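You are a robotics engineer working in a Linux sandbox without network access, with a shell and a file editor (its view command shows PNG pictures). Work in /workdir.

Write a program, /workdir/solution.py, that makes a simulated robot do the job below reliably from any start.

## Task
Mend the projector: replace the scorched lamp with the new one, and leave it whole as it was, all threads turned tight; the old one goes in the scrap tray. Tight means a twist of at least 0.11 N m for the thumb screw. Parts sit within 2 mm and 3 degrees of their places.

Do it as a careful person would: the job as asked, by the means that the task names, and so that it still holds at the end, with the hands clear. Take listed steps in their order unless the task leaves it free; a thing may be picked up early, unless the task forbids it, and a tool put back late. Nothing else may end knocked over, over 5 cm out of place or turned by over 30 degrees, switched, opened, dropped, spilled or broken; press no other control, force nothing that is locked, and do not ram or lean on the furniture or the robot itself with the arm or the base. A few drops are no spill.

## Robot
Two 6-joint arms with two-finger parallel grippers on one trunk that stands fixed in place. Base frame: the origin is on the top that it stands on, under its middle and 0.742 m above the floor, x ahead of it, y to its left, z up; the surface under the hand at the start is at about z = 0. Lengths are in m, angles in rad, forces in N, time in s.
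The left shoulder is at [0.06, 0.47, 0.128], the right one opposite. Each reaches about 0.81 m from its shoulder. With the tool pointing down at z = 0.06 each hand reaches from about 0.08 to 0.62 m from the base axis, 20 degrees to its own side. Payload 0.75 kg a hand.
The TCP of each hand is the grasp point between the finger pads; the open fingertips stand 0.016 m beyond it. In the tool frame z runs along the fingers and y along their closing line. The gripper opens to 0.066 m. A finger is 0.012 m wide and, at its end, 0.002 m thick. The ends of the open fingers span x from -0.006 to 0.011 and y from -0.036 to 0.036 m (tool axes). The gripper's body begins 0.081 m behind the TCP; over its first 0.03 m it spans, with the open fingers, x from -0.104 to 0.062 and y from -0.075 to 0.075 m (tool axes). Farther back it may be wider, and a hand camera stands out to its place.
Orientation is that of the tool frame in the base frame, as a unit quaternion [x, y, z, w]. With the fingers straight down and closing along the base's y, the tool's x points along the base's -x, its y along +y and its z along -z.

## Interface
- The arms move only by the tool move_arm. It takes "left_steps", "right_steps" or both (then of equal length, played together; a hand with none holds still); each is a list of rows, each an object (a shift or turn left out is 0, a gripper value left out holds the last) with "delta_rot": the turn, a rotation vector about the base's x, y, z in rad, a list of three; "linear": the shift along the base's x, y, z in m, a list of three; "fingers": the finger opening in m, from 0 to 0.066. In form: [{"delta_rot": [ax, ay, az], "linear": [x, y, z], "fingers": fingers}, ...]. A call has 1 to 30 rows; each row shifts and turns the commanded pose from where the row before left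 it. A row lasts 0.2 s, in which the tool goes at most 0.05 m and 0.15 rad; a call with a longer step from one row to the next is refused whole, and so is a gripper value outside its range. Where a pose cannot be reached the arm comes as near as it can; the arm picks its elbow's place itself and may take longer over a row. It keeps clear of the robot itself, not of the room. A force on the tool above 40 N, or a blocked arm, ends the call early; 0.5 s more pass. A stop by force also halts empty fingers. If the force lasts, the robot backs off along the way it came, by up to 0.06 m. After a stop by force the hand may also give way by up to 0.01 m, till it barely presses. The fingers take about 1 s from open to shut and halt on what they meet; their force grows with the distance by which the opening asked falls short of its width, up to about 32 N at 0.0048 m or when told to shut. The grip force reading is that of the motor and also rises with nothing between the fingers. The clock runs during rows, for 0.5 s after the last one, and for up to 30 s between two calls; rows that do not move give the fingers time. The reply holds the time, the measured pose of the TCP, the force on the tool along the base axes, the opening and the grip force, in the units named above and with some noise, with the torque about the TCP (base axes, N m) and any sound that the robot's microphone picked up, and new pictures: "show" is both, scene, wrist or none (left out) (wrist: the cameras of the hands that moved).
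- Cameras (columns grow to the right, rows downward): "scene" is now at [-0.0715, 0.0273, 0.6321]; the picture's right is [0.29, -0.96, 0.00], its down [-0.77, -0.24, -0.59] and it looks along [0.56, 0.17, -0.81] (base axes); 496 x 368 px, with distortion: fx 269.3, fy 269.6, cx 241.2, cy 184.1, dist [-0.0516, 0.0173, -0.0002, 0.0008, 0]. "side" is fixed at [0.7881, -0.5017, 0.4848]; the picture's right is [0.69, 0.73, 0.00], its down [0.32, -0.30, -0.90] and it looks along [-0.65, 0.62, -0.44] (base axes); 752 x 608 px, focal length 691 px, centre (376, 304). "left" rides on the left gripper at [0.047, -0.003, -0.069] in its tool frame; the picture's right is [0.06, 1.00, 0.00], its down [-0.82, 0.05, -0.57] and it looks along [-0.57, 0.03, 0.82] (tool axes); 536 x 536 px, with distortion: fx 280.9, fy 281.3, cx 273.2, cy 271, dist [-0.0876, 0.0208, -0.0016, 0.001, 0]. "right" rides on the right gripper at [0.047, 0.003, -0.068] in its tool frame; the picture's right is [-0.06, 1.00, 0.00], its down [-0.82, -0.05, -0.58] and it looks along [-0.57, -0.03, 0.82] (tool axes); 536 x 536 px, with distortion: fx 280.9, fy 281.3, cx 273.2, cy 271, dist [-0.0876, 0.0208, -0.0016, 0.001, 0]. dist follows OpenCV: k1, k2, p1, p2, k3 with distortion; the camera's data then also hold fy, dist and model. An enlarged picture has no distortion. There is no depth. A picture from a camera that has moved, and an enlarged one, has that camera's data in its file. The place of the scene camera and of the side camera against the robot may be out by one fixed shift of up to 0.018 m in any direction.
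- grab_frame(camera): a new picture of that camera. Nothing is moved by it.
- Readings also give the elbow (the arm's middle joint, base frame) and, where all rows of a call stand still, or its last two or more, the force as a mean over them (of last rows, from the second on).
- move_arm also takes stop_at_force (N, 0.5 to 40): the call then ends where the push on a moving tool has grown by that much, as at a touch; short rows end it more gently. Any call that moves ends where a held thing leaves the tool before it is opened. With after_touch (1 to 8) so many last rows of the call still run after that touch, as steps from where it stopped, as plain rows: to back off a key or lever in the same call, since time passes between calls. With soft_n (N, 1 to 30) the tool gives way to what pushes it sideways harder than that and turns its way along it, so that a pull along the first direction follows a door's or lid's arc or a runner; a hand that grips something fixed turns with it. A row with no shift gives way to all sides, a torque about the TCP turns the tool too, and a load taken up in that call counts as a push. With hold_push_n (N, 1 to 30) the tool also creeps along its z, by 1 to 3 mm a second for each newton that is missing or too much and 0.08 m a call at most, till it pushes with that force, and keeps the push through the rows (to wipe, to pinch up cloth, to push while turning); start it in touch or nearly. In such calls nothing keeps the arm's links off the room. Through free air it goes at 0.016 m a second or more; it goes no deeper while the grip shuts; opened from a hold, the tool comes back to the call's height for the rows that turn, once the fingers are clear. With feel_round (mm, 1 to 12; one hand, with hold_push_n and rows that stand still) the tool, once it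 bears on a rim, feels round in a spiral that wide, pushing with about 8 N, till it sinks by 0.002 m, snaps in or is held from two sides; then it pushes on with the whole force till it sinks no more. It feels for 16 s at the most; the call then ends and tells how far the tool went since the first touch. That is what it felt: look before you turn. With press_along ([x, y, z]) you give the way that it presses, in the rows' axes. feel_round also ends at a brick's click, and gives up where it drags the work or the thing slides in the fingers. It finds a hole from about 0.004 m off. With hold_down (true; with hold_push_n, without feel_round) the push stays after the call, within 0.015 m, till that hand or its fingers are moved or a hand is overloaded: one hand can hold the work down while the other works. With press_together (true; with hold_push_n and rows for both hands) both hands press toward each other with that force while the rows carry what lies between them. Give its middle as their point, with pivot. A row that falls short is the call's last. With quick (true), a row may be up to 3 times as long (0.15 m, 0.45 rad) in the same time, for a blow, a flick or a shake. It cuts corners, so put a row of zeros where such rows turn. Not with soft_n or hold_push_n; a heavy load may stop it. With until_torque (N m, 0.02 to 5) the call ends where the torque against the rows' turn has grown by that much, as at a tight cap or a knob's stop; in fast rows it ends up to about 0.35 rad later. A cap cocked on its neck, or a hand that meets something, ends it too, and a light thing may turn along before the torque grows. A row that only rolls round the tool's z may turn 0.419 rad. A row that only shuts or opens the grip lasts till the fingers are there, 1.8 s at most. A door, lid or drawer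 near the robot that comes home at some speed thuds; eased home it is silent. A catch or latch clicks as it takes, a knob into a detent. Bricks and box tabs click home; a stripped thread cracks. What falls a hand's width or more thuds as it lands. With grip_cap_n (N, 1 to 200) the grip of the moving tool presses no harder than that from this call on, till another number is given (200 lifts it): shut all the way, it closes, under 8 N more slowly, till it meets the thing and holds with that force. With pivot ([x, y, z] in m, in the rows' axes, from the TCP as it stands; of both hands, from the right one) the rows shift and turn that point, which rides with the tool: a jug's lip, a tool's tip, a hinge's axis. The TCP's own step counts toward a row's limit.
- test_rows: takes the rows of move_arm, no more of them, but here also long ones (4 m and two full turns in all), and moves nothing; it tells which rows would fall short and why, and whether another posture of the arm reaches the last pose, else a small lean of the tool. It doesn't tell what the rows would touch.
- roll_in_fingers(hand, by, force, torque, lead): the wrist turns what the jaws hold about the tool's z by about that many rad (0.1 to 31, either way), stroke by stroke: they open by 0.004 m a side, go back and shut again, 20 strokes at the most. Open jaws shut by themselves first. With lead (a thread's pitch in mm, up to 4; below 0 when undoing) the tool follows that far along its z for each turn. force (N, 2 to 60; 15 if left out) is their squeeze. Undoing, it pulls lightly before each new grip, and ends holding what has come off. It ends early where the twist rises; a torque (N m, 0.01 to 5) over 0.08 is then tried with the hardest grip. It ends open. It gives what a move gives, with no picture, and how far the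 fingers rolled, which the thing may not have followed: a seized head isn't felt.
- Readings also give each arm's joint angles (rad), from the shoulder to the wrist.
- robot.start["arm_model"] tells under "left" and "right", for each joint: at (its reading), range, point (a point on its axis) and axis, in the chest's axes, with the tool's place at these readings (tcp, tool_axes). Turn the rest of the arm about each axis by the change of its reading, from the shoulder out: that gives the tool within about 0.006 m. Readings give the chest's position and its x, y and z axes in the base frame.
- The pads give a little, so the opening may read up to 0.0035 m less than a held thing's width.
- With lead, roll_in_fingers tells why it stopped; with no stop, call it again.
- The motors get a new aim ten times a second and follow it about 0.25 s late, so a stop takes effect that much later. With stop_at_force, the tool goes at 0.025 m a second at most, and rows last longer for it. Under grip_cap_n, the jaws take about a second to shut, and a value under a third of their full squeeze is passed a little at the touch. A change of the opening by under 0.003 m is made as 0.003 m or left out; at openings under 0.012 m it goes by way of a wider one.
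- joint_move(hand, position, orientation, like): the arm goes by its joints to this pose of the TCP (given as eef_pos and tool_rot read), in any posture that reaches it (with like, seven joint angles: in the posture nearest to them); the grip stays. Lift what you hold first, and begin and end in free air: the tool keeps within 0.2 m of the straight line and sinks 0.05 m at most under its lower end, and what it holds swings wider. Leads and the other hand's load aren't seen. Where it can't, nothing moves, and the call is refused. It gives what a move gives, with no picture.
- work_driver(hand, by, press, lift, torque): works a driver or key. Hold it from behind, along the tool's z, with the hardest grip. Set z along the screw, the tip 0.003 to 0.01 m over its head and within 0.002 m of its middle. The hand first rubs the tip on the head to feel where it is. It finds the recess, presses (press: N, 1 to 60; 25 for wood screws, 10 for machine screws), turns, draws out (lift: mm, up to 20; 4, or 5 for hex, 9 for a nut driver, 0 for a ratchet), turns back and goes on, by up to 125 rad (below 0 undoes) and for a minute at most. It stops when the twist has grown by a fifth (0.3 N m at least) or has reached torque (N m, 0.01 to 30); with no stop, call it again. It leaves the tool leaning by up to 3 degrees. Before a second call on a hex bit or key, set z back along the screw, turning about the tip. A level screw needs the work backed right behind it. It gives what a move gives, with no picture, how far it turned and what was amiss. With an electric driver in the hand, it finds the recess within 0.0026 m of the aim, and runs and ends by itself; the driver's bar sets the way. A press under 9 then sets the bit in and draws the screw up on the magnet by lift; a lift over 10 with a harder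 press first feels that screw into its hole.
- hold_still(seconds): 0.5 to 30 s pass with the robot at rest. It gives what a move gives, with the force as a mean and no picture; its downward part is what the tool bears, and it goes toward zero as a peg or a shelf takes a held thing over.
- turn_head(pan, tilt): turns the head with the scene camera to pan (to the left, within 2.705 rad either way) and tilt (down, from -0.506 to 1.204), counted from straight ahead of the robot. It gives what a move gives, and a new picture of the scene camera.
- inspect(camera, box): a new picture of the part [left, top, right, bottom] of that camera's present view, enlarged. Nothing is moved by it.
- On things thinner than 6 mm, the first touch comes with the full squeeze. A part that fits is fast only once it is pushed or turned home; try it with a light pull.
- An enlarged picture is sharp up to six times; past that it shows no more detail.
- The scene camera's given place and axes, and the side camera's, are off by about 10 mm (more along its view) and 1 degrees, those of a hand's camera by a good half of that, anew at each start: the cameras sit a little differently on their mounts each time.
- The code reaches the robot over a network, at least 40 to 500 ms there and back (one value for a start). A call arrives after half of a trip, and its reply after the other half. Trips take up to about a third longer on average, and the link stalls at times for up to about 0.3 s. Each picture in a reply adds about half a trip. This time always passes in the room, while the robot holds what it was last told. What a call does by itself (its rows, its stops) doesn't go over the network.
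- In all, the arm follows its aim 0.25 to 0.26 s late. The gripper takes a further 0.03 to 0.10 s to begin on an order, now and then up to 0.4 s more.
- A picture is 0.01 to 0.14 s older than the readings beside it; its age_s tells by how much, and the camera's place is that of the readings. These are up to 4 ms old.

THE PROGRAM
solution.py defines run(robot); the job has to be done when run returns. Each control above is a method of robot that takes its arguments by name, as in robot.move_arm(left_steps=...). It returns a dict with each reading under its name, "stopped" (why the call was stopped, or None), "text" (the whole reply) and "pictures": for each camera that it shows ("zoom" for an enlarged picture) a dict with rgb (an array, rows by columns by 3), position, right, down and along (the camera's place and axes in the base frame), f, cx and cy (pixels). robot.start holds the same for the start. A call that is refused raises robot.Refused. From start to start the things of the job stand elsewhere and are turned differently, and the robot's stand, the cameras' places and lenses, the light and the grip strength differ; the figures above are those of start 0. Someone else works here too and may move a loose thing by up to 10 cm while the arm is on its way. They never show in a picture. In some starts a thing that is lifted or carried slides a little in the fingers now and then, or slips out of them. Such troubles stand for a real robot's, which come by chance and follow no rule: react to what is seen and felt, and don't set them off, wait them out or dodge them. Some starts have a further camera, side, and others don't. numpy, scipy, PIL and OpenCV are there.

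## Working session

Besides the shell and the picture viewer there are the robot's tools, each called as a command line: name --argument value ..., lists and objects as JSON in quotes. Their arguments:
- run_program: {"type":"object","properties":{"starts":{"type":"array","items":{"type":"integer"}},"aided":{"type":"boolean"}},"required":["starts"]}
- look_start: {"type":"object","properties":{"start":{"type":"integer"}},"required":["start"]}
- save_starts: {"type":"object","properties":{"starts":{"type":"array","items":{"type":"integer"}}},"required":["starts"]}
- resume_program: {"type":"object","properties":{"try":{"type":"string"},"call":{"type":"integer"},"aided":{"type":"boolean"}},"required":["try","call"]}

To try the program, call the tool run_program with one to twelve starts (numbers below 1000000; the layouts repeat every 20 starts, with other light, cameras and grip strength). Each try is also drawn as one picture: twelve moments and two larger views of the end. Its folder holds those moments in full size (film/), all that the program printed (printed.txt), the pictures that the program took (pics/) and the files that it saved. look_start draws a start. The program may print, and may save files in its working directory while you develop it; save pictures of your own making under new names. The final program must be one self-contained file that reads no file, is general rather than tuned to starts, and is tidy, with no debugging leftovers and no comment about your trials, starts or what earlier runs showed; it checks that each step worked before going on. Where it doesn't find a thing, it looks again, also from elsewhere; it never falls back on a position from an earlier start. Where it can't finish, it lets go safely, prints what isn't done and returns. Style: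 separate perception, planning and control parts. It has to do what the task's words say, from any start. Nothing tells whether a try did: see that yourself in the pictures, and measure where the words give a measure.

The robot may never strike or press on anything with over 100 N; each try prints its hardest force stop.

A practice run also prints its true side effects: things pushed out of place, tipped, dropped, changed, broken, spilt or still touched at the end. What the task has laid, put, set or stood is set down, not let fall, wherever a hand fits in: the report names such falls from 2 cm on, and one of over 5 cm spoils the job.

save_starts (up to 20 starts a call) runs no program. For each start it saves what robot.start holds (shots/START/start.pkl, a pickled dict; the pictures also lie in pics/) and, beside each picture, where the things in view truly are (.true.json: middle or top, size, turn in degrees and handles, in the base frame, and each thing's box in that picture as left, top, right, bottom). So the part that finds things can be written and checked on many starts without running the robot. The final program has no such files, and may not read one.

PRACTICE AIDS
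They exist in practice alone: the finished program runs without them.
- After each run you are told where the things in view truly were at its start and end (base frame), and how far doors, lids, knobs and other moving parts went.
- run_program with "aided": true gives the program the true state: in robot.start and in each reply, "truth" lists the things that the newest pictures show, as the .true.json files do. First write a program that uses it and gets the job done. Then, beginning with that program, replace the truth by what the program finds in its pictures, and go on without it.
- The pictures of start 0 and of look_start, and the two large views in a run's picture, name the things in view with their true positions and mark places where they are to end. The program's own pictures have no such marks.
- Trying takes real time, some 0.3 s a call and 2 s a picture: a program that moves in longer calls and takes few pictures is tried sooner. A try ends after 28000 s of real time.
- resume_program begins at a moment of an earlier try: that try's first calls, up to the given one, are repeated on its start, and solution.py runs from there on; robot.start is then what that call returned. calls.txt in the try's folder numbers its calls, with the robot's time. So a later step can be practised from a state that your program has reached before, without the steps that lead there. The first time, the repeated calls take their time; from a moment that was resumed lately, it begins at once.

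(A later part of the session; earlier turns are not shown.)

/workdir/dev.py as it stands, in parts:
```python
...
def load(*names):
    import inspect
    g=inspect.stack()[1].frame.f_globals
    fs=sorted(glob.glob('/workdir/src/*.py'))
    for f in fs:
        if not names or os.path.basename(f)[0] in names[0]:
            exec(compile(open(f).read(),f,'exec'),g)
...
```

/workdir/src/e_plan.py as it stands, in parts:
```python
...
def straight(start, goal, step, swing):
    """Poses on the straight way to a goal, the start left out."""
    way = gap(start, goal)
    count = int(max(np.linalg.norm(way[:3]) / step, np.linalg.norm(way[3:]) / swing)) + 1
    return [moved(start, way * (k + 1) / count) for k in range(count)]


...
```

```bash
cd /workdir && cat src/c_shapes.py src/d_find.py
```

```text
# ----------------------------------------------------------------------------------------------
# Perception: the shapes of the fingers and of the job's things
# ----------------------------------------------------------------------------------------------

TOP = 0.107            # height of the projector's top; its frame lies there, in the middle of the lamp bay
TRAY_FLOOR = 0.004
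LAMP_HOME = -0.025     # a seated lamp's top against the projector's top
LIP = 0.003            # the cover's lip stands this far below its plate
SCREW_Y = 0.056        # the screws sit this far to either side of the bay's middle
SCREW_HOME = 0.021     # height of a screw's top over the cover's underside when it sits right down
SCREW_NECK = 0.023     # a screw's frame lies on its axis, this far below its top
CASE = (-70, 140, -93, 197)                            # the projector's outline, mm
LAMP_BOX = np.array([[-29.6, -38.8, -56], [29.6, 38.8, 0]]) * MM


def box(x0, x1, y0, y1, z0, z1):
    return block(np.r_[rectangle(x0, x1, y0, y1, z0), rectangle(x0, x1, y0, y1, z1)])


def finger_edges(opening):
    """The straight edges of both fingers that the hand's camera sees, in the tool frame."""
    parts, faces = [], (unit([1, 0, -1]), np.zeros(3))
    for s in (-1, 1):
        near, far, root, ridge, shoulder = [
            (x, s * (opening / 2 / MM + y), z) for x, y, z in
            [(6.75, 0.1, 16), (-1.75, 0, 15.8), (-25.3, 6.54, -48), (8.44, 2.7, 14), (15.2, 17.56, -20)]]
        parts += [line(near, far, Z, STARK, faces, 0.5, 1.0), line(far, root, -X - s * Y, STARK, faces, 1.5, 1.5),
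                  line(ridge, shoulder, X + s * Y + Z, STARK, faces, 1.0)]
    return Shape(*parts)


def gripper_blocks(opening):
    """What the gripper hides from its own camera, in the tool frame."""
    blade = [(-3, -1, 17), (9.5, -1, 17), (9.5, 3.5, 17), (-3, 3.5, 17),
             (-32, 6, -60), (24, 5, -60), (24, 37, -60), (-32, 37, -60)]
    knuckle = [(x, y, z) for x, z in [(20, -38), (27, -50), (27, -75), (-30, -75)] for y in (4, 42)]
    return Shape(box(-104, 25, -80, 80, -100, -75),
                 *[block([(x, s * (opening / 2 / MM + y), z) for x, y, z in corners])
                   for s in (-1, 1) for corners in (blade, knuckle)])


def projector_shape():
    """The projector's top: its warning label, its key panel and its rounded rim."""
    return Shape(
        patch(rectangle(53.1, 86.9, -54.9, 54.9, 0), BLUE, False, trim=1),
        patch(rectangle(60.1, 119.8, 74.1, 173.6, 0), BLUE, False, trim=1),
        *[patch(circle(88.1, 122.6 + k * 30.7, 1.3, 8.8, 12), BLUE, True, 4) for k in (-1, 0, 1)],
        solid([rectangle(*CASE, -3.5, 15), rectangle(-66.5, 136.5, -89.5, 193.5, 0, 11.5)], BLUE, True, 5))


def bay_shape():
    """What the cover hides: the bay's rim and the two brass inserts."""
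    rim = rectangle(-30.75, 30.75, -40, 40, 0)
    return Shape(*[line(a, b, Z - unit(np.cross(Z, b - a)), BLUE, (Z, unit(np.cross(Z, b - a))), 2, 4)
                   for a, b in zip(rim, np.roll(rim, -1, 0))],
                 *[patch(circle(0, s * SCREW_Y / MM, 0.1, 5, 12), BLUE, False) for s in (-1, 1)])


def case_blocks():
    """The projector's body round its bay."""
    x0, x1, y0, y1 = CASE
    return Shape(*[box(*part, -TOP / MM, 0) for part in
                   [(x0, -31, y0, y1), (31, x1, y0, y1), (x0, x1, 40, y1), (x0, x1, y0, -40)]])


def cover_shape():
    """The lamp cover; its frame lies in the middle of the plate's underside."""
    return Shape(
        solid([rectangle(-42, 42, -69.05, 69.05, z, 6.1) for z in (0.1, 2.74)], LIGHT, False),
        *[patch(rectangle(x - 1.2, x + 1.2, -35, 35, 3.8), LIGHT, False, 4) for x in (-30, -24, -18, 18, 24, 30)],
        box(-6.5, 6.5, -18.5, 18.5, 4, 20.5))


def lamp_marks(tab_channel):
    """A lamp's tab and the marks beside it; its frame lies at the foot of the tab, x away from the lens."""
    tab = [rectangle(-5.9, 5.9, -20.7, 20.7, z, 1.8, 1) for z in (0, 19.3)] + [rectangle(-4, 4, -19, 19, 21.1, 0.7, 1)]
    return Shape(solid(tab, tab_channel, True, 2, skip_foot=True),
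                 patch(rectangle(-27.2, -10.2, -28.75, 28.75, 0.1), LIGHT, True, 2, 0.5),
                 patch(rectangle(11, 27, -33.7, 10, 0.1), BLUE, True, 2, 0.5),
                 patch([(29.7, 16, 0.3), (29.7, 25.3, 0.3), (17.1, 37.9, 0.3), (7.8, 37.9, 0.3)], YELLOW, True, 2, 0.3))


def lamp_shape(tab_channel):
    def ring(z, inset):
        x, y, cut = 29.6 - inset, 38.8 - inset, 13.6 - 0.586 * inset
        return [(x, y - cut, z), (x - cut, y, z), (-x, y, z), (-x, -y, z), (x, -y, z)]

    label = [(29.7, -21.9, -34.5), (29.7, 21.9, -34.5), (29.7, 21.9, -16.5), (29.7, -21.9, -16.5)]
    return Shape(solid([ring(-55.6, 2.6), ring(-52.8, 0), ring(0, 0)], LIGHT, False), lamp_marks(tab_channel),
                 patch(label, STARK, True, 2, 0.5))


PROJECTOR, BAY, CASE_BLOCKS, COVER = projector_shape(), bay_shape(), case_blocks(), cover_shape()
SCREW = solid([circle(0, 0, SCREW_NECK / MM - z, 11.15) for z in (13.1, 2.4)], LIGHT, False)
NEW_LAMP, OLD_LAMP = lamp_shape(GREEN), lamp_shape(RED)
TRAY = solid([rectangle(-70, 70, -85, 85, z) for z in (0, 28)], RED, True, 4)


# ----------------------------------------------------------------------------------------------
# Perception: finding things whose place is not known yet
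# ----------------------------------------------------------------------------------------------

LOOSE = np.array([0.03, 0.03, 0.03, 0.1, 0.1, 0.1])     # slack of a fit that may move freely
FLAT = np.array([0.02, 0.02, 0.02, 0.05, 0.05, 0.05])   # slack of a fit near a resting pose


def hand_camera_mount(picture, nominal, opening):
    """The camera's true pose in the tool frame, from how the fingers lie in its picture."""
    def across(view, guess, shift_px):
        return pose(at=guess[:3, 3] + view.camera[:3, :2] @ (shift_px / picture.focal * 0.09))

    guesses = [pose(at=nominal[:3, 2] * depth) for depth in np.arange(-0.021, 0.0211, 0.003)]
    fit = search([View(picture, nominal)], finger_edges(opening), guesses, [0.008, 0.005, 0.008, 0.007, 0.007, 0.007],
                 30, across, prior=np.eye(4))
    return inv(fit.pose) @ nominal, fit


def peaks(view, level, score, size, least=0.3):
    """Places on a level plane where a patch of that size outscores its surroundings, best first."""
    cell = 0.005
    grid = np.stack(np.meshgrid(np.arange(-0.2, 0.65, cell), np.arange(-0.7, 0.75, cell), [level]), -1)[:, :, 0]
    points = apply(inv(view.camera), grid)
    pixels = view.picture.project(points)
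    seen = view.picture.inside(pixels) & (points[..., 2] > 0.6 * np.hypot(points[..., 0], points[..., 1]))
    seen[seen] = ~view.obstacles.hides(grid[seen], view.camera[:3, 3])
    if not seen.any():
        return []
    channels = [view.picture.sample(channel, pixels, 1.0) for channel in range(RED + 1)]
    values = np.where(seen, score(channels, np.median(channels[LIGHT][seen])), 0).astype(np.float32)
    contrast = ndimage.gaussian_filter(values, 0.3 * size / cell) - 0.7 * ndimage.gaussian_filter(values, size / cell)
    found = (contrast == ndimage.maximum_filter(contrast, int(size / cell))) & (contrast > least)
    return list(grid[found][np.argsort(-contrast[found])])


def is_yellow(channels, usual):
    return channels[YELLOW] > 0.75 * channels[LIGHT] + 10


def is_red(channels, usual):
    return channels[RED] > 0.9 * channels[LIGHT] + 10


def is_dark(channels, usual):
    return (channels[LIGHT] < 0.5 * usual) + 2.0 * (channels[GREEN] > 0.8 * channels[LIGHT] + 15)


def is_bluish(channels, usual):
    return (channels[BLUE] > 1.03 * channels[LIGHT]) & (channels[LIGHT] < usual)


def spun(at, rots, count, span=2 * np.pi):
    """Poses at a place: each of the orientations, turned about the upright in count steps."""
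    return [pose(at=at) @ turn(Z * span * k / count) @ rot for rot in rots for k in range(count)]


def rummage(view, shape, guesses, reach, slack=FLAT):
    """The best fit from guesses that may be reach metres off sideways."""
    scale = view.picture.focal[0] / np.linalg.norm(guesses[0][:3, 3] - view.camera[:3, 3])
    blur = float(np.clip(np.round(0.005 * scale) / 2, 1, 4))
    return search([view], shape, guesses, slack, reach * scale, slid, 5, blur)


def best_of(fits, least):
    """The first fit that is clearly right, else the best one that is good enough, else None."""
    best = None
    for fit in fits:
        if fit.good(least) and (best is None or fit.share > best.share):
            best = fit
        if fit.good(least + 0.15):
            break
    return best


def find_projector(view):
    label = shift(-0.07)
    return best_of((rummage(view, PROJECTOR, spun(spot, [label], 48), 0.02)
                    for spot in peaks(view, TOP, is_yellow, 0.05, 0.15)[:5]), 0.45)


def find_tray(view):
    return best_of((rummage(view, TRAY, spun(spot * [1, 1, 0], [np.eye(4)], 18, np.pi), 0.05)
                    for spot in peaks(view, 0.015, is_red, 0.12, 0.15)[:3]), 0.45)


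def lamp_height(up):
    """Height of a resting lamp's frame over its support, if its own axis up points upward."""
    return -np.min(LAMP_BOX @ up)


def lamp_rests(spot, level):
    """Poses of a lamp that rests on any of its five flat sides, with its body's middle over a spot."""
    rests = [shift(z=lamp_height(up)) @ upended(up) for up in (X, Z, -X, Y, -Y)]
    rests = [shift(*-apply(rest, LAMP_BOX.mean(0))[:2]) @ rest for rest in rests]
    return spun((spot[0], spot[1], level), rests, 24)


def screw_rests(cover, side):
    """Poses of a screw in a hole of the cover: upright at several heights, or tipped to any side."""
    hole = cover @ shift(0, side * SCREW_Y, 0.0027)
    tipped = [turn(X * 0.54) @ shift(z=0.002)]
    return [hole @ shift(z=z) for z in (-0.0047, 0, 0.0053)] + [hole @ rest for rest in spun((0, 0, 0), tipped, 16)]
```

```bash
cd /workdir && cat src/e_plan.py src/f_arm.py
```

```text
# ----------------------------------------------------------------------------------------------
# Planning: reach, clearance and routes of one arm
# ----------------------------------------------------------------------------------------------

class Kinematics:
    """The six turning joints of one arm, from the model that the robot tells."""

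    def __init__(self, model, chest):
        self.used = [i for i, axis in enumerate(model["axis"]) if np.any(axis)]
        self.at = np.array(model["at"])[self.used]
        self.range = np.array(model["range"])[self.used]
        self.axes = np.array([unit(model["axis"][i]) for i in self.used])
        self.points = np.array(model["point"])[self.used] + chest
        self.tool = pose(Rotation.from_matrix(np.array(model["tool_axes"]).T).as_matrix(), model["tcp"] + chest)
        self.shoulder = self.points[1]
        self.roll_sense = np.sign(self.axes[5] @ self.tool[:3, 2])

    def chain(self, joints):
        """The tool's pose, and each joint's axis and a point on it."""
        chain, axes, points = np.eye(4), [], []
        for axis, point, angle in zip(self.axes, self.points, joints - self.at):
            axes.append(chain[:3, :3] @ axis)
            points.append(chain[:3, :3] @ point + chain[:3, 3])
            rot = cv2.Rodrigues(axis * angle)[0]
            chain = chain @ pose(rot, point - rot @ point)
        return chain @ self.tool, np.array(axes), np.array(points)

    def forward(self, joints):
        """The tool's pose and its Jacobian."""
        tool, axes, points = self.chain(joints)
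        return tool, np.c_[np.cross(axes, tool[:3, 3] - points), axes].T

    def solve(self, target, near):
        """The joint angles next to near that give the target pose, or None; their ranges are not checked."""
        joints = np.array(near, float)
        for _ in range(25):
            tool, jacobian = self.forward(joints)
            miss = gap(tool, target)
            if np.abs(miss).max() < 2e-5:
                return joints
            step = np.linalg.solve(jacobian.T @ jacobian + 1e-6 * np.eye(6), jacobian.T @ miss)
            joints += step * min(1, 0.5 / np.abs(step).max())
        return None

    def stretch(self, tool):
        """Distance of the wrist from the shoulder."""
        return np.linalg.norm(apply(tool, (0, 0, -0.2)) - self.shoulder)

    def allows(self, joints, margin):
        """Whether the joints keep a margin from their stops, and the wrist from its straight position."""
        return (joints is not None and joints[4] > 0.15 + margin
                and np.all((joints > self.range[:, 0] + margin) & (joints < self.range[:, 1] - margin)))

    def posture(self, tool):
        """Joint angles, elbow up, that reach a pose with some ease, or None."""
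        if self.stretch(tool) > 0.592:
            return None
        facing = heading(apply(tool, (0, 0, -0.2)) - self.shoulder)
        waist = self.at[0] + self.axes[0, 2] * wrap(facing - heading(self.points[4] - self.shoulder))
        joints = np.array([waist, 0.2, 1.7, 0, 1.2, 0])
        seed = self.chain(joints)[0]
        twist = inv(seed) @ upended(-seed[:3, 2]).T @ upended(-tool[:3, 2]) @ tool
        joints[5] = self.roll_sense * heading(twist[:3, 0])
        joints = self.solve(tool, joints)
        if joints is not None:
            joints[5] = wrap(joints[5])
        return joints if self.allows(joints, 0.15) and abs(joints[3]) < 1.5 else None


def spread(a, b, count):
    return np.linspace(np.asarray(a, float), np.asarray(b, float), count).reshape(-1, 3)


def finger_points(opening):
    """Points on the fingers' outer corners, in the tool frame."""
    y = opening / 2 / MM
    tips = [(-2, y, 16), (7, y, 16), (-2, y + 2.5, 16), (8.5, y + 2.5, 15)]
    roots = [(-28, y + 7, -56), (24, y + 5, -56), (-28, y + 35, -56), (24, y + 35, -56)]
    points = spread(tips, roots, 10)
    return MM * np.r_[points, points * [1, -1, 1]]


def palm_points():
    """Points on the gripper's body and its cameras, in the tool frame."""
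    grid = [(x, y, z) for x in (-45, 0, 45) for y in np.linspace(-75, 75, 7) for z in (-81, -115)]
    grid += [(x, y, z) for x in (-104, -75, 62) for y in (-45, 0, 45) for z in (-81, -115, -150)]
    return MM * np.array(grid + [(x, y, -57) for x in (35, 60) for y in (-15, 15)], float)


def box_points(low, high, count=3):
    """Points on a box's surface."""
    grid = np.stack(np.meshgrid(*np.linspace(low, high, count).T), -1).reshape(-1, 3)
    return grid[np.any((grid == low) | (grid == high), 1)]


def distances(points, shape):
    """How far each point stays outside a shape's blocks; near their corners it errs low."""
    return np.min([(points @ planes[:, :3].T + planes[:, 3]).max(1) for planes in shape.blocks], 0)


def post(a, b, radius):
    """A block round the stretch from a to b."""
    ring = apply(upended(unit(np.subtract(b, a))).T, circle(0, 0, 0, radius / MM, 8))
    return block(np.r_[ring + np.asarray(a) / MM, ring + np.asarray(b) / MM])


def straight(start, goal, step, swing):
    """Poses on the straight way to a goal, the start left out."""
    way = gap(start, goal)
    count = int(max(np.linalg.norm(way[:3]) / step, np.linalg.norm(way[3:]) / swing)) + 1
    return [moved(start, way * (k + 1) / count) for k in range(count)]


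def raised(tool, height):
    return shift(z=max(0.0, height - tool[2, 3])) @ tool


class Planner:
    """Tells which poses and routes one arm can take among obstacles."""

    PALM = palm_points()
    STEP, SWING = 0.03, 0.11

    def __init__(self, kinematics):
        self.kinematics = kinematics

    def clearance(self, tool, opening, obstacles, load=None):
        """The hand's least distance from obstacles, less a margin for each of its parts."""
        least = min(distances(apply(tool, finger_points(opening)), obstacles).min() - 0.003,
                    distances(apply(tool, self.PALM), obstacles).min() - 0.012,
                    distances(apply(tool, [(0, 0, -0.15), (0, 0, -0.2)]), obstacles).min() - 0.05)
        return least if load is None else min(least, distances(apply(tool, load), obstacles).min())

    def fits(self, tools, opening, obstacles):
        """Whether the hand can be at all of these poses."""
        return (all(self.clearance(tool, opening, obstacles) >= 0 for tool in tools)
                and all(self.kinematics.posture(tool) is not None for tool in tools))

    def follows(self, joints, path):
        """The joint angles along a path, or None where the arm cannot follow it."""
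        track = [joints]
        for tool in path:
            track.append(self.kinematics.solve(tool, track[-1]))
            if not self.kinematics.allows(track[-1], 0.01) or np.abs(track[-1] - track[-2]).max() > 0.5:
                return None
        return np.array(track)

    def level_way(self, joints, start, goal, bow):
        """A path from start to goal that turns as the joints would; bow blends it toward their arc."""
        near, far = self.kinematics.solve(start, joints), self.kinematics.posture(goal)
        if near is None or far is None:
            return None
        count = int(np.abs(far - near).sum() / 0.05) + 2
        arc = [self.kinematics.chain(near + (far - near) * t)[0] for t in np.linspace(0, 1, count)]
        for tool, at in zip(arc, np.linspace(start[:3, 3], goal[:3, 3], count)):
            tool[:3, 3] = at + bow * (tool[:3, 3] - at)
        path = [start]
        for tool, after in zip(arc[1:], arc[2:]):
            ahead = gap(path[-1], after)
            if np.linalg.norm(ahead[:3]) > self.STEP or np.linalg.norm(ahead[3:]) > self.SWING:
                path.append(tool)
        return path[1:] + [goal]

    def route(self, joints, start, goal, opening, obstacles, load=None):
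        """The lowest way up, across and down to a goal that keeps clear of the obstacles, or None."""
        heights = np.arange(min(start[2, 3], goal[2, 3]), 0.33, 0.015)
        for spare in (0.008, 0.0, -0.008):
            for height, bow in ((height, bow) for height in heights for bow in (0, 1)):
                up, over = raised(start, height), raised(goal, height)
                across = self.level_way(joints, up, over, bow)
                if across is None or any(self.clearance(tool, opening, obstacles, load) < spare for tool in across[:-1]):
                    continue
                path = (straight(start, up, 0.02, self.SWING) + across
                        + straight(over, goal, 0.02, self.SWING) * (over[2, 3] > goal[2, 3]))
                if self.follows(joints, path) is not None:
                    return path
        return None


# ----------------------------------------------------------------------------------------------
# Planning: grasps, and how to get a lamp upright
# ----------------------------------------------------------------------------------------------

class Grasp:
    """The tool's pose in a thing's frame, the width between the pads, and the opening to come with."""

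    PAD = np.array([0.0025, 0, 0.008])     # the middle of the pads' ends, in the tool frame

    def __init__(self, point, closing, approach, width, opening):
        y, z = unit(closing), unit(approach)
        self.pose = pose(np.c_[np.cross(y, z), y, z], point) @ shift(*-self.PAD)
        self.width, self.opening = width, opening

    def poses(self, thing, back=0.04):
        """The tool's poses at the thing and drawn back from it."""
        return [thing @ self.pose, thing @ self.pose @ shift(z=-back)]

    def lean(self, thing):
        return angle_between((thing @ self.pose)[:3, 2], -Z)


def handle_grasp(height, lean, side):
    """A grasp on the faces of an upright tab. The camera lies to that side in y, and the hand leans toward it."""
    return Grasp((0, 0, height), side * X, -np.cos(lean) * Z - side * np.sin(lean) * Y, 0.012, 0.028)


def lamp_grasps():
    """Grasps on a lamp's tab, by its faces or ends, and across its body, whose fingers stay off the rest."""
    grasps = []
    for s in (-1, 1):
        for angle in np.radians(np.arange(-80, 81, 10)):
            along, aside = np.cos(angle) * Z, np.sin(angle)
            grasps += [Grasp((0, 0, 0.013), s * X, -along - aside * Y, 0.012, 0.028),
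                       Grasp((0, 0, 0.013), s * Y, -along - aside * X, 0.0415, 0.06)]
        for out in (X, -X, Y, -Y):
            point = out * (LAMP_BOX[1] @ np.abs(out) - 0.011) - 0.028 * Z
            grasps.append(Grasp(point, s * Z, -out, 0.056, 0.066))
    body = box(*(LAMP_BOX.T.ravel() / MM))
    return [g for g in grasps if distances(apply(g.pose, finger_points(g.opening)), body).min() > 0.003]


LAMP_GRASPS = lamp_grasps()
LAMP_POINTS = box_points(*LAMP_BOX)
COVER_POINTS = np.r_[box_points(np.array([-0.042, -0.069, 0]), np.array([0.042, 0.069, 0.004]), 4),
                     [(0, s * SCREW_Y, -0.010) for s in (-1, 1)]]


def upward_axis(thing):
    """The thing's own axis that points most nearly upward."""
    return max([X, -X, Y, -Y, Z, -Z], key=lambda axis: (thing[:3, :3] @ axis)[2])


def bay_grasp(planner, projector, height, rise, side):
    """The least leaning grasp on a tab in the bay that the arm can lift by rise, or None."""
    for lean in np.radians([8, 12, 16, 20, 24, 28]):
        grasp = handle_grasp(height, lean, side)
        tool = projector @ shift(z=rise) @ grasp.pose
        if planner.kinematics.stretch(tool) < 0.58 + 0.02 * lean and planner.kinematics.posture(tool) is not None:
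            return grasp
    return None


class LampPlanner:
    """Finds the next pick and place that brings a lamp to stand ready for a last grasp."""

    def __init__(self, planner, obstacles, last):
        self.planner, self.obstacles, self.last = planner, obstacles, last
        shoulder = planner.kinematics.shoulder
        ring = [shoulder * [1, 1, 0] + radius * np.array([np.cos(a), np.sin(a), 0])
                for radius in (0.28, 0.34, 0.4) for a in np.radians([-60, -45, -30, -15, 0, 15])]
        self.spots = [spot for spot in ring if distances(spot[None] + 0.12 * Z, obstacles)[0] > 0.1
                      and distances(spot[None] + 0.1 * Z, obstacles)[0] > 0.095]

    def fits(self, lamp, grasp):
        return self.planner.fits(grasp.poses(lamp), grasp.opening, self.obstacles)

    def ready(self, lamp):
        return lamp[2, 2] > 0.95 and self.fits(lamp, self.last)

    def picks(self, lamp, lean=0.0):
        """The grasps that the lamp allows where it is, those that lean about so much first."""
        level = [g for g in LAMP_GRASPS if abs((lamp @ g.pose)[2, 1]) < 0.6 and g.lean(lamp) < 1.1]
        return [g for g in sorted(level, key=lambda g: abs(g.lean(lamp) - lean)) if self.fits(lamp, g)]

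    def places(self, lamp, up):
        """Poses on the free table with the axis up pointing upward, those nearest the lamp's first."""
        rest = shift(z=lamp_height(up)) @ upended(up)
        poses = [place for spot in self.spots for place in spun(spot, [rest], 12)]
        return sorted(poses, key=lambda p: np.linalg.norm(gap(lamp, p) * [1, 1, 1, 0.1, 0.1, 0.1]))

    def stand(self, lamp, count=None):
        """A grasp and a place that make the lamp ready at once, or None."""
        places = self.places(lamp, Z)[:count]
        for grasp in self.picks(lamp, 0.0 if lamp[2, 2] > 0.7 else 0.7):
            if grasp.lean(np.eye(4)) < 1.25:
                for place in places:
                    if self.fits(place, grasp) and self.ready(place):
                        return grasp, place
        return None

    def next_move(self, lamp):
        """The grasp and place of the next move, or None; if need be the lamp first goes where it has room."""
        move = self.stand(lamp)
        if move is None:
            picks = self.picks(lamp)
            for place in self.places(lamp, upward_axis(lamp)) if picks else []:
                grasp = next((g for g in picks if self.fits(place, g)), None)
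                if grasp is not None and self.stand(place, 40):
                    return grasp, place
        return move


def furniture(shoulders):
    """The table, the head's pole and the arms' bases."""
    bases = [post(at * [1, 1, 0], at * [1, 1, 0] + height * Z, radius)
             for at in shoulders for height, radius in ((0.03, 0.11), (0.19, 0.07))]
    return Shape(box(-2000, 2000, -2000, 2000, -500, 0), post((0, 0, 0), (0, 0, 0.08), 0.055),
                 post((0, 0, 0.08), (-0.1, 0, 0.6), 0.04), *bases)


def surroundings(projector):
    """The projector with its lens, and the room behind it in which its leaflet stands."""
    leaflet = block([(x, y, z) for x, z in [(165, -107), (290, 160), (480, 160), (480, -107)] for y in (-310, 400)])
    return Shape(CASE_BLOCKS, box(-84, -70, 80, 165, -95, -12), leaflet).placed(projector)


# ----------------------------------------------------------------------------------------------
# Control: one arm
# ----------------------------------------------------------------------------------------------

class Trouble(Exception):
    """A step did not work."""


class Arm:
    """One arm with its hand and camera. Poses given and returned are true ones, as far as known."""

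    STICKING = np.array([2.5, 11, 7, 3, 4, 4]) * 1e-3    # how far each joint trails its command

    def __init__(self, robot, name):
        self.robot, self.name = robot, name
        self.side = 1 if name == "left" else -1
        self.kinematics = Kinematics(robot.start["arm_model"][name], np.array(robot.start["chest position"]))
        self.bias = np.zeros(6)       # true pose less read pose
        self.trail = np.zeros(6)      # commanded joint angles less read ones
        self.take(robot.start)
        self.mount = inv(self.read) @ Picture(robot.start["pictures"][name]).reported

    def take(self, reply):
        """Keep the readings of a reply."""
        name = self.name
        self.reply = reply
        self.read = pose(Rotation.from_quat(reply[name + "_tool_rot"]).as_matrix(), reply[name + "_eef_pos"])
        self.joints = np.array(reply[name + "_joint angles"])[self.kinematics.used]
        self.opening = reply[name + "_grip_width"]
        self.force = np.array(reply[name + "_wrist_force"])

    @property
    def pose(self):
        return moved(self.read, self.bias)

    def believe(self, true_pose):
        self.bias = gap(self.read, true_pose)

    def view(self):
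        """A new picture of the hand's camera."""
        reply = self.robot.grab_frame(camera=self.name)
        return self.view_of(Picture(reply["pictures"][self.name]))

    def view_of(self, picture):
        return View(picture, self.pose @ self.mount, gripper_blocks(self.opening).placed(self.pose))

    def call(self, rows, **options):
        reply = self.robot.move_arm(**{self.name + "_steps": rows}, **options)
        self.take(reply)
        return reply

    def grip(self, opening, **options):
        self.call([{"fingers": float(opening)}], **options)
        return self.opening

    def move(self, target, step=0.03, swing=0.12, **options):
        """Go straight to a pose, by at most step and swing a row. Tells whether nothing stopped it."""
        goal = moved(target, -self.bias)
        way = gap(self.read, goal)
        count = int(max(np.linalg.norm(way[:3]) / step, np.linalg.norm(way[3:]) / swing)) + 1
        path = [self.joints]
        for k in range(1, count + 1):
            joints, reached = self.kinematics.solve(moved(self.read, way * k / count), path[-1])
            if not reached:
                raise Trouble(f"the {self.name} arm cannot reach {np.round(target[:3, 3], 3)}")
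            path.append(joints)
        last = path[-1] - path[max(0, count - 3)]
        trail = np.where(np.abs(last) > 0.0012, np.sign(last) * self.STICKING, self.trail)
        start = moved(self.read, self.kinematics.forward(self.joints)[1] @ self.trail)
        way = gap(start, moved(goal, self.kinematics.forward(path[-1])[1] @ trail)) / count
        rows = [{"linear": way[:3].tolist(), "delta_rot": way[3:].tolist()}] * count
        before, free = self.joints, True
        for k in range(0, count, 29):
            reply = self.call(rows[k:k + 29] + [{}] * (k + 29 >= count), **options)
            if reply["stopped"] or any("out of reach" in key for key in reply):
                free = False
                break
        went = self.joints - before
        left_over = path[-1] + trail - self.joints if free else np.zeros(6)
        followed = (np.abs(went) > 0.0015) & (np.sign(went) == np.sign(trail)) & free
        self.trail = np.where(followed, trail, np.clip(left_over, -self.STICKING, self.STICKING))
        return free

    def settle(self, target, within=(0.6 * MM, 1.5 * MM, 0.012), tries=8):
        """Go to a pose till the miss sideways, in height and in turn is within bounds."""
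        for _ in range(tries):
            miss = gap(self.pose, target)
            if np.all(np.array([np.hypot(*miss[:2]), abs(miss[2]), np.linalg.norm(miss[3:])]) < within):
                return True
            self.move(target, step=0.015)
        return False
```

```bash
cd /workdir && cat dev.py exp.py tplan.py tfind.py solution.py; ls runs; ls old
```

```text
import sys,json,glob,pickle,os
sys.path.insert(0,'/workdir')
import numpy as np, cv2
from mont import mont
np.set_printoptions(precision=4,suppress=True,linewidth=170)
def loadpic(f):
    f=f[:-4] if f.endswith('.png') else f
    d=json.load(open(f+'.json'))
    d={k:(np.array(v) if isinstance(v,list) else v) for k,v in d.items()}
    d['rgb']=cv2.imread(f+'.png')[:,:,::-1].copy()
    return d
def grid(im,x0,y0,res,step=10):
    """im: rectified picture, column = x0+u*res (mm), row = y0+v*res"""
    im=im.copy();ov=im.copy()
    h,w=im.shape[:2]
    for k in range(-400,401,step):
        u=int(round((k-x0)/res));v=int(round((k-y0)/res))
        if 0<=u<w: cv2.line(ov,(u,0),(u,h),(255,0,255),1);cv2.putText(im,str(k),(u+1,10),0,.35,(0,0,255),1);cv2.putText(ov,str(k),(u+1,10),0,.35,(0,0,255),1)
        if 0<=v<h: cv2.line(ov,(0,v),(w,v),(255,0,255),1);cv2.putText(im,str(k),(0,v-1),0,.35,(0,0,255),1);cv2.putText(ov,str(k),(0,v-1),0,.35,(0,0,255),1)
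    return cv2.addWeighted(im,.75,ov,.25,0)
def load(*names):
    import inspect
    g=inspect.stack()[1].frame.f_globals
    fs=sorted(glob.glob('/workdir/src/*.py'))
    for f in fs:
        if not names or os.path.basename(f)[0] in names[0]:
            exec(compile(open(f).read(),f,'exec'),g)
def draw(view,shape,where,scale=2,crop=None,gamma=1.0,im=None):
    idx,px,n=view.outline(shape,where)
    if im is None:
        im=(255*(view.picture.rgb[:,:,::-1]/255.)**gamma).astype('u1')
        im=cv2.resize(im,None,fx=scale,fy=scale,interpolation=cv2.INTER_CUBIC)
    if len(idx):
        m,w=view.offsets(shape.channel[idx],px,n,2)
        for p,mm,ww in zip(px,m,w):
            q=((p+.5)*scale-.5)*8
            cv2.circle(im,(int(q[0]),int(q[1])),8,(0,255,0) if abs(mm)<.8 and ww>.5 else (0,0,255),-1,cv2.LINE_AA,3)
    if crop is not None:
        x0,y0,x1,y1=[int(c*scale) for c in crop];im=im[y0:y1,x0:x1]
    return im
def bundle(make,params,obs,refine,slack,rounds=4,prior=3.0,reach=2,fixed=()):
    """make(params,ob)->Shape; obs: list of dict(views=[(view,ob_extra)],pose). Returns params."""
    names=[k for k in params if k not in fixed];params=dict(params)
    for it in range(rounds):
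        H=np.eye(len(names))/prior**2;b=np.zeros(len(names));cache={};res=[]
        for ob in obs:
            A=[];B=[];M=[];W=[]
            for view,extra in ob['views']:
                if extra not in cache:
                    s0=make(params,extra);D=[]
                    for k in names:
                        s1=make({**params,k:params[k]+1e-3},extra)
                        D.append((s1.edges[:,0]-s0.edges[:,0])/1e-3 if s1.edges.shape==s0.edges.shape else 0*s0.edges[:,0])
                    cache[extra]=s0,np.array(D)
                s0,D=cache[extra];where=ob['pose']
                idx,px,n=view.outline(s0,where)
                if len(idx)==0: continue
                m,w=view.offsets(s0.channel[idx],px,n,reach)
                P=s0.edges[idx,0]
                pull=np.stack([np.sum((view.pixels((P+1e-5*a)@where[:3,:3].T+where[:3,3])-px)*n,1)/1e-5 for a in np.eye(3)],1)
                A.append(np.c_[pull,np.cross(P,pull)]);B.append(np.einsum('knj,nj->nk',D[:,idx],pull));M.append(m);W.append(w/(1+(m/(.25*reach))**2))
            A,B,M,W=map(np.concatenate,(A,B,M,W))
            Haa=A.T@(A*W[:,None])+np.diag(1/np.asarray(ob.get('slack',slack))**2);Hab=A.T@(B*W[:,None]);ba=A.T@(W*M)
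            Hi=np.linalg.inv(Haa)
            H+=B.T@(B*W[:,None])-Hab.T@Hi@Hab;b+=B.T@(W*M)-Hab.T@Hi@ba
            ob['_']=Hi,Hab,ba;res.append(np.sqrt((W*M*M).sum()/W.sum()))
        d=np.linalg.solve(H,b)
        for k,x in zip(names,d): params[k]+=x
        for ob in obs:
            Hi,Hab,ba=ob['_'];s=Hi@(ba-Hab@d);T=np.eye(4);T[:3,:3]=cv2.Rodrigues(s[3:])[0];T[:3,3]=s[:3];ob['pose']=ob['pose']@T
    sd=np.sqrt(np.diag(np.linalg.inv(H)))*.5
    print('rms',np.round(np.mean(res),3),' '.join(f'{k}={params[k]:.2f}({s:.2f})' for k,s in zip(names,sd)))
    return params
from dev import *
load('abcdf')
import mdl
def down(yaw,lean=0): return turn(Z*np.radians(yaw))@turn(Y*(np.pi+np.radians(lean)))
def short(r): 
    skip=('eef_pos','tool_rot','joint angles','elbow','chest','head','joints allow','truth','text','pictures','arm_model')
    return {k:v for k,v in r.items() if not any(s in k for s in skip)}
def f6(g): return (g[:3]*1e3).round(1),np.degrees(g[3:]).round(1)
def save(**k): pickle.dump(k,open('state.pkl','wb'))
class Log:
    def __init__(s,robot,n=0): s._r=robot;s.n=n;s.start=robot.start;s.Refused=robot.Refused
    def __getattr__(s,k):
        f=getattr(s._r,k)
        def g(**a):
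            r=f(**a);s.n+=1;s.last=r
            if k not in('move_arm','grab_frame','inspect') or r.get('stopped'): print('   ',s.n,k,{x:y for x,y in a.items() if 'steps' not in x},{x:y for x,y in short(r).items() if not x.startswith(('left_','right_'))})
            return r
        return g
def truth(robot,names=('cover','screw','lamp')):
    r=robot.grab_frame(camera='scene')
    for t in r['truth']:
        if any(n in t['name'] for n in names): print('      T',t['name'],t.get('centre'),t['yaw'],t.get('tilt'),t.get('foot_top_z'),t['size'])
    return r['truth']
QUIET=[1]
CLOSED=Shape(PROJECTOR,COVER,*[SCREW.placed(shift(0,s*SCREW_Y,SCREW_HOME)) for s in(-1,1)])
def T(robot,names):
    r=robot.grab_frame(camera='scene')
    print('      T',[(t['name'][:7],t.get('centre'),t['yaw'],t.get('tilt')) for t in r['truth'] if any(n in t['name'] for n in names)])
def locate(arm,P,S,reach=15,held=None):
    v=arm.view()
    if held is not None: v.obstacles=Shape(v.obstacles,held.placed(arm.pose))
    f=search([v],S,[P@turn(Z*a) for a in np.radians([-4,0,4] if reach>20 else [0])],[.03]*3+[.1]*3,reach)
    old=arm.bias
    if f.count>40: arm.believe(P@inv(f.pose)@arm.pose)
    if not QUIET[0] or f.share<.7: print('  locate',arm.name,round(f.share,2),int(f.count),*f6(arm.bias-old),'in P',*f6(gap(P@down(0),arm.pose)))
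    return arm.view_of(v.picture)
def screwpose(v,P,s,h):
    S=P@shift(0,s*SCREW_Y,h)
    f=refine([v],SCREW,S,[.0003,.0003,.004,.01,.01,.001],(6,4,3,2))
    return (inv(P)@f.pose)[:3,3],f.share
def roll_rows(a,by):
    n=int(abs(by)/.41)+1
    z=moved(a.read,a.kinematics.forward(a.joints)[1]@a.trail)[:3,2]
    return [{'delta_rot':(z*by/n).tolist()}]*n
def dump(name,robot,*arms,**k):
    pickle.dump((robot.n,[{x:y for x,y in a.__dict__.items() if x not in('robot','reply')} for a in arms],k),open(f'/workdir/st_{name}.pkl','wb'));print('DUMP',name,robot.n)
def undump(name,robot):
    n,ds,k=pickle.load(open(f'/workdir/st_{name}.pkl','rb'));robot.n=n;out=[]
    for d in ds:
        a=Arm.__new__(Arm);a.__dict__.update(d);a.robot=robot;out.append(a)
    return out,k
from dev import *
import time,sys
load('abcde')
s=pickle.load(open('shots/0/start.pkl','rb'))
K={h:Kinematics(s['arm_model'][h],np.array(s['chest position'])) for h in('left','right')}
PL={h:Planner(K[h]) for h in K};F=furniture([k.shoulder for k in K.values()])
print(len(LAMP_GRASPS))
rng=np.random.default_rng(int(sys.argv[1]) if len(sys.argv)>1 else 0)
for k in range(20):
    T={}
    for f in glob.glob(f'shots/{k}/pics/*.true.json'):
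        for t in (lambda d:d if isinstance(d,list) else d['things'])(json.load(open(f))): T[t['name']]=t
    c=T['lamp cover']['centre'];P=shift(c[0],c[1],TOP);l=T['new lamp'];h=np.radians(l['yaw']-90);O=Shape(F,surroundings(P));at=np.array(l['centre'])
    while True:
        if len(sys.argv)>1: h=rng.uniform(0,6.28);at=np.array(l['centre'])+np.r_[rng.uniform(-.07,.07,2),0]
        u=np.array([np.cos(h),np.sin(h),0]);W=pose(np.c_[Z,np.cross(u,Z),u],at+u*.0175)
        if len(sys.argv)==1 or distances(apply(W,np.r_[LAMP_POINTS,[[0,0,.021]]])+.005*Z,Shape(surroundings(P),furniture([k.shoulder for k in K.values()]))).min()>.004: break
    t0=time.time();last=bay_grasp(PL['left'],P,.013,.075,1);old=bay_grasp(PL['right'],P,.013,.075,-1)
    lp=LampPlanner(PL['left'],O,last);out=[]
    for i in range(3):
        if lp.ready(W): break
        m=lp.next_move(W)
        if m is None: out.append('NONE');break
        g,W2=m;q=K['left'].posture(W@g.pose)
        r=PL['left'].route(q,W@g.pose,shift(z=.015)@W2@g.pose,g.width,O,apply(inv(g.pose),LAMP_POINTS))
        out.append((int(g.width*1e3),round(np.degrees(g.lean(W))),round(np.degrees(g.lean(W2))),W2[:2,3].round(2).tolist(),r and (len(r),round(max(p[2,3] for p in r),2))));W=W2
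    r=PL['left'].route(K['left'].posture(W@last.pose),W@last.pose,P@shift(z=.07)@last.pose,.012,O,apply(inv(last.pose),LAMP_POINTS)) if lp.ready(W) else None
    print(k,len(lp.spots),[round(np.degrees(g.lean(np.eye(4)))) if g else None for g in(last,old)],out,r and (len(r),round(max(p[2,3] for p in r),2)),round(time.time()-t0,1))
from dev import *
import time
load('abcd')
for k in range(20):
    s=pickle.load(open(f'shots/{k}/start.pkl','rb'))
    T={}
    for f in glob.glob(f'shots/{k}/pics/*.true.json'):
        for t in (lambda d:d if isinstance(d,list) else d['things'])(json.load(open(f))): T[t['name']]=t
    p=Picture(s['pictures']['scene']);v=View(p,p.reported);t0=time.time()
    f=find_projector(v);c=T['lamp cover']['centre'];P=shift(c[0],c[1],TOP)
    if f is None: print(k,'no projector',peaks(v,TOP,is_yellow,.05,.15));continue
    g=gap(P,f.pose);v=View(p,P@inv(f.pose)@p.reported,CASE_BLOCKS.placed(P));t1=time.time()
    tr=find_tray(v);t2=time.time()
    pk=peaks(v,.035,is_dark,.07,.15);l=np.array(T['new lamp']['centre']);d=[np.hypot(*(q-l)[:2]) for q in pk]
    print(k,round(f.share,2),(g[:3]*1e3).round(),np.degrees(g[3:]).round(1),round(t1-t0,1),'tray',tr and (round(tr.share,2),((tr.pose[:3,3]-T['scrap tray']['centre'])*1e3).round()),round(t2-t1,1),'lamp',len(pk),np.argmin(d),round(min(d),3))
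import sys,time
sys.path.insert(0,'/workdir')
from exp import *
def run(robot):
    robot=Log(robot);QUIET[0]=1
    (L,R),k=undump('t1',robot);P=k['P']
    a=L;a.take(robot.start)
    a.call(roll_rows(a,-2));locate(a,P,PROJECTOR,20)
    S=P@shift(0,a.side*SCREW_Y,0);yaw=np.degrees(heading(a.pose[:3,1]))-90
    a.settle(S@shift(z=.023)@down(yaw),(.0006,.0015,.02));q0=a.joints[5]
    a.grip(0,grip_cap_n=200)
    for j in range(26):
        r=a.call(roll_rows(a,.05));t=robot.grab_frame(camera='scene')['truth']
        print('   ',round(abs(a.joints[5]-q0),3),round(-np.array(r['left_torque'])@a.read[:3,2],3),r['left_grasp_force'],[v for k,v in r.items() if 'sound' in k or 'hear' in k],[x['yaw'] for x in t if 'screw' in x['name'] and x['centre'][1]>0])
002_start8
003_start3
004_start17
004_start3
005_start3
006_start3
007_start3
008_start3
009_start3
010_start3
011_start3
012_start3
013_start3
014_start3
a_head.py
b_fit.py
c_shapes.py
d_kin.py
f_arm.py
```

View /workdir/start0/pics/000_scene.png

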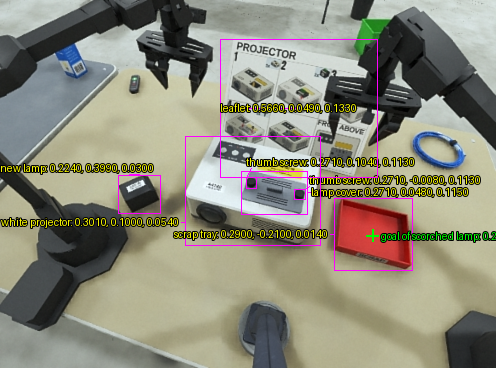

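View /workdir/start0/pics/000_side.png

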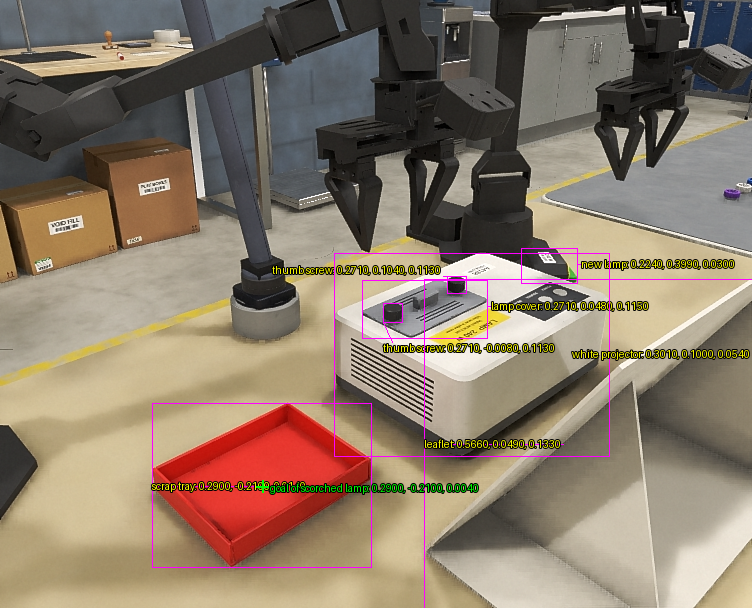

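```bash
cd /workdir && python3 - <<'E'
s=open('src/e_plan.py').read()
s=s.replace("""                path = (straight(start, up, 0.02, self.SWING) + across
                        + straight(over, goal, 0.02, self.SWING) * (over[2, 3] > goal[2, 3]))
""","""                path = straight(start, up, 0.02, self.SWING) + across + straight(over, goal, 0.02, self.SWING)
""")
open('src/e_plan.py','w').write(s)
E
time timeout 550 python3 tplan.py
```

```text
72
0 5 [8, 16] [(41, 40, 50, [0.33, 0.4], (26, np.float64(0.11)))] (42, np.float64(0.2)) 0.7
1 3 [8, 8] [(56, 0, 0, [0.33, 0.54], (10, np.float64(0.07))), (41, 30, 60, [0.33, 0.54], (22, np.float64(0.1)))] (28, np.float64(0.2)) 0.6
2 2 [8, 12] [(41, 20, 70, [0.39, 0.56], (31, np.float64(0.11)))] (29, np.float64(0.2)) 0.5
3 4 [8, 8] [(41, 40, 50, [0.3, 0.33], (30, np.float64(0.11)))] (39, np.float64(0.2)) 0.6
4 10 [16, 8] [(56, 0, 0, [0.26, 0.27], (13, np.float64(0.07))), (41, 40, 50, [0.26, 0.27], (26, np.float64(0.11)))] (43, np.float64(0.21)) 0.9
5 8 [12, 8] [(56, 0, 0, [0.3, 0.33], (6, np.float64(0.07))), (41, 40, 50, [0.3, 0.33], (25, np.float64(0.11)))] (21, np.float64(0.21)) 0.7
6 4 [8, 8] [(56, 0, 0, [0.3, 0.33], (59, np.float64(0.1))), (41, 30, 60, [0.3, 0.33], (27, np.float64(0.1)))] (22, np.float64(0.21)) 0.8
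7 5 [8, 16] [(56, 0, 0, [0.33, 0.4], (4, np.float64(0.07))), (41, 30, 60, [0.33, 0.4], (26, np.float64(0.1)))] (22, np.float64(0.21)) 0.5
8 3 [8, 28] [(41, 40, 50, [0.33, 0.54], (26, np.float64(0.11)))] (61, np.float64(0.2)) 0.8
9 7 [8, 8] [(41, 40, 50, [0.33, 0.4], (23, np.float64(0.11)))] (23, np.float64(0.21)) 0.6
10 10 [16, 8] [(41, 40, 50, [0.26, 0.27], (25, np.float64(0.11)))] (19, np.float64(0.22)) 0.5
11 4 [8, 8] [(56, 0, 0, [0.3, 0.33], (12, np.float64(0.07))), (41, 20, 70, [0.33, 0.54], (25, np.float64(0.11)))] (47, np.float64(0.2)) 0.9
12 5 [8, 16] [(56, 0, 0, [0.33, 0.4], (9, np.float64(0.07))), (41, 30, 60, [0.33, 0.4], (25, np.float64(0.1)))] (27, np.float64(0.2)) 0.6
13 8 [12, 8] [(56, 0, 0, [0.26, 0.27], (16, np.float64(0.07))), (41, 40, 50, [0.26, 0.27], (26, np.float64(0.11)))] (19, np.float64(0.21)) 0.8
14 7 [8, 8] [(41, 40, 50, [0.3, 0.33], (26, np.float64(0.11)))] (29, np.float64(0.21)) 0.5
15 2 [8, 12] [(56, 0, 0, [0.39, 0.56], (16, np.float64(0.1))), (41, 40, 50, [0.39, 0.56], (30, np.float64(0.12)))] (59, np.float64(0.2)) 0.9
16 3 [8, 8] [(56, 0, 0, [0.33, 0.54], (11, np.float64(0.07))), (41, 30, 60, [0.33, 0.54], (25, np.float64(0.1)))] (38, np.float64(0.2)) 0.7
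17 4 [8, 8] [(56, 0, 0, [0.3, 0.33], (21, np.float64(0.07))), (41, 30, 60, [0.3, 0.33], (27, np.float64(0.1)))] (22, np.float64(0.21)) 0.7
18 2 [8, 8] [(41, 40, 50, [0.39, 0.56], None)] (30, np.float64(0.23)) 1.8
19 10 [16, 8] [(56, 0, 0, [0.26, 0.27], (10, np.float64(0.07))), (41, 20, 70, [0.26, 0.27], (26, np.float64(0.11)))] (19, np.float64(0.22)) 0.7
real	0m15.999s
user	0m15.552s
sys	0m0.162s
```

```bash
cd /workdir && sed -i 's/round(max(p\[2,3\] for p in r),2)/float(round(max(p[2,3] for p in r),2))/g' tplan.py && (timeout 550 python3 tplan.py 1 > v/tp1.txt & timeout 550 python3 tplan.py 2 > v/tp2.txt; wait); grep -h -i none v/tp1.txt v/tp2.txt; python3 - <<'E'
import json,glob
for k in range(20):
    T={}
    for f in glob.glob(f'/workdir/shots/{k}/pics/*.true.json'):
        for t in (lambda d:d if isinstance(d,list) else d['things'])(json.load(open(f))): T[t['name']]=t
    print(k,T['lamp cover']['centre'][:2],T['new lamp']['centre'],T['new lamp']['yaw'],T['scrap tray']['centre'][:2],T['scrap tray']['yaw'])
E
```

```text
5 8 [12, 8] ['NONE'] None 0.0
17 4 [8, 8] ['NONE'] None 0.0
0 [0.271, 0.048] [0.224, 0.399, 0.03] 139.0 [0.29, -0.21] -90.0
1 [0.171, -0.002] [0.2, 0.376, 0.03] -75.0 [0.19, -0.26] -90.0
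2 [0.221, 0.048] [0.289, 0.446, 0.03] 122.0 [0.24, -0.21] -90.0
3 [0.221, -0.002] [0.271, 0.329, 0.03] 171.0 [0.24, -0.26] -90.0
4 [0.271, -0.052] [0.211, 0.266, 0.03] 37.0 [0.29, -0.31] -90.0
5 [0.221, -0.052] [0.351, 0.255, 0.03] 22.0 [0.24, -0.31] -90.0
6 [0.221, -0.002] [0.338, 0.341, 0.03] -2.0 [0.24, -0.26] -90.0
7 [0.271, 0.048] [0.325, 0.35, 0.03] -116.0 [0.29, -0.21] -90.0
8 [0.271, 0.098] [0.231, 0.494, 0.03] 162.0 [0.29, -0.16] -90.0
9 [0.271, -0.002] [0.366, 0.276, 0.03] -154.0 [0.29, -0.26] -90.0
10 [0.271, -0.052] [0.158, 0.276, 0.03] -52.0 [0.29, -0.31] -90.0
11 [0.221, -0.002] [0.167, 0.278, 0.03] 90.0 [0.24, -0.26] -90.0
12 [0.271, 0.048] [0.22, 0.362, 0.03] 70.0 [0.29, -0.21] -90.0
13 [0.221, -0.052] [0.08, 0.242, 0.03] -12.0 [0.24, -0.31] -90.0
14 [0.271, -0.002] [0.249, 0.395, 0.03] 32.0 [0.29, -0.26] -90.0
15 [0.221, 0.048] [0.241, 0.336, 0.03] -115.0 [0.24, -0.21] -90.0
16 [0.171, -0.002] [0.238, 0.329, 0.03] 46.0 [0.19, -0.26] -90.0
17 [0.221, -0.002] [0.302, 0.304, 0.03] 26.0 [0.24, -0.26] -90.0
18 [0.171, 0.048] [-0.017, 0.273, 0.03] -76.0 [0.19, -0.21] -90.0
19 [0.271, -0.052] [0.082, 0.208, 0.03] -18.0 [0.29, -0.31] -90.0
```

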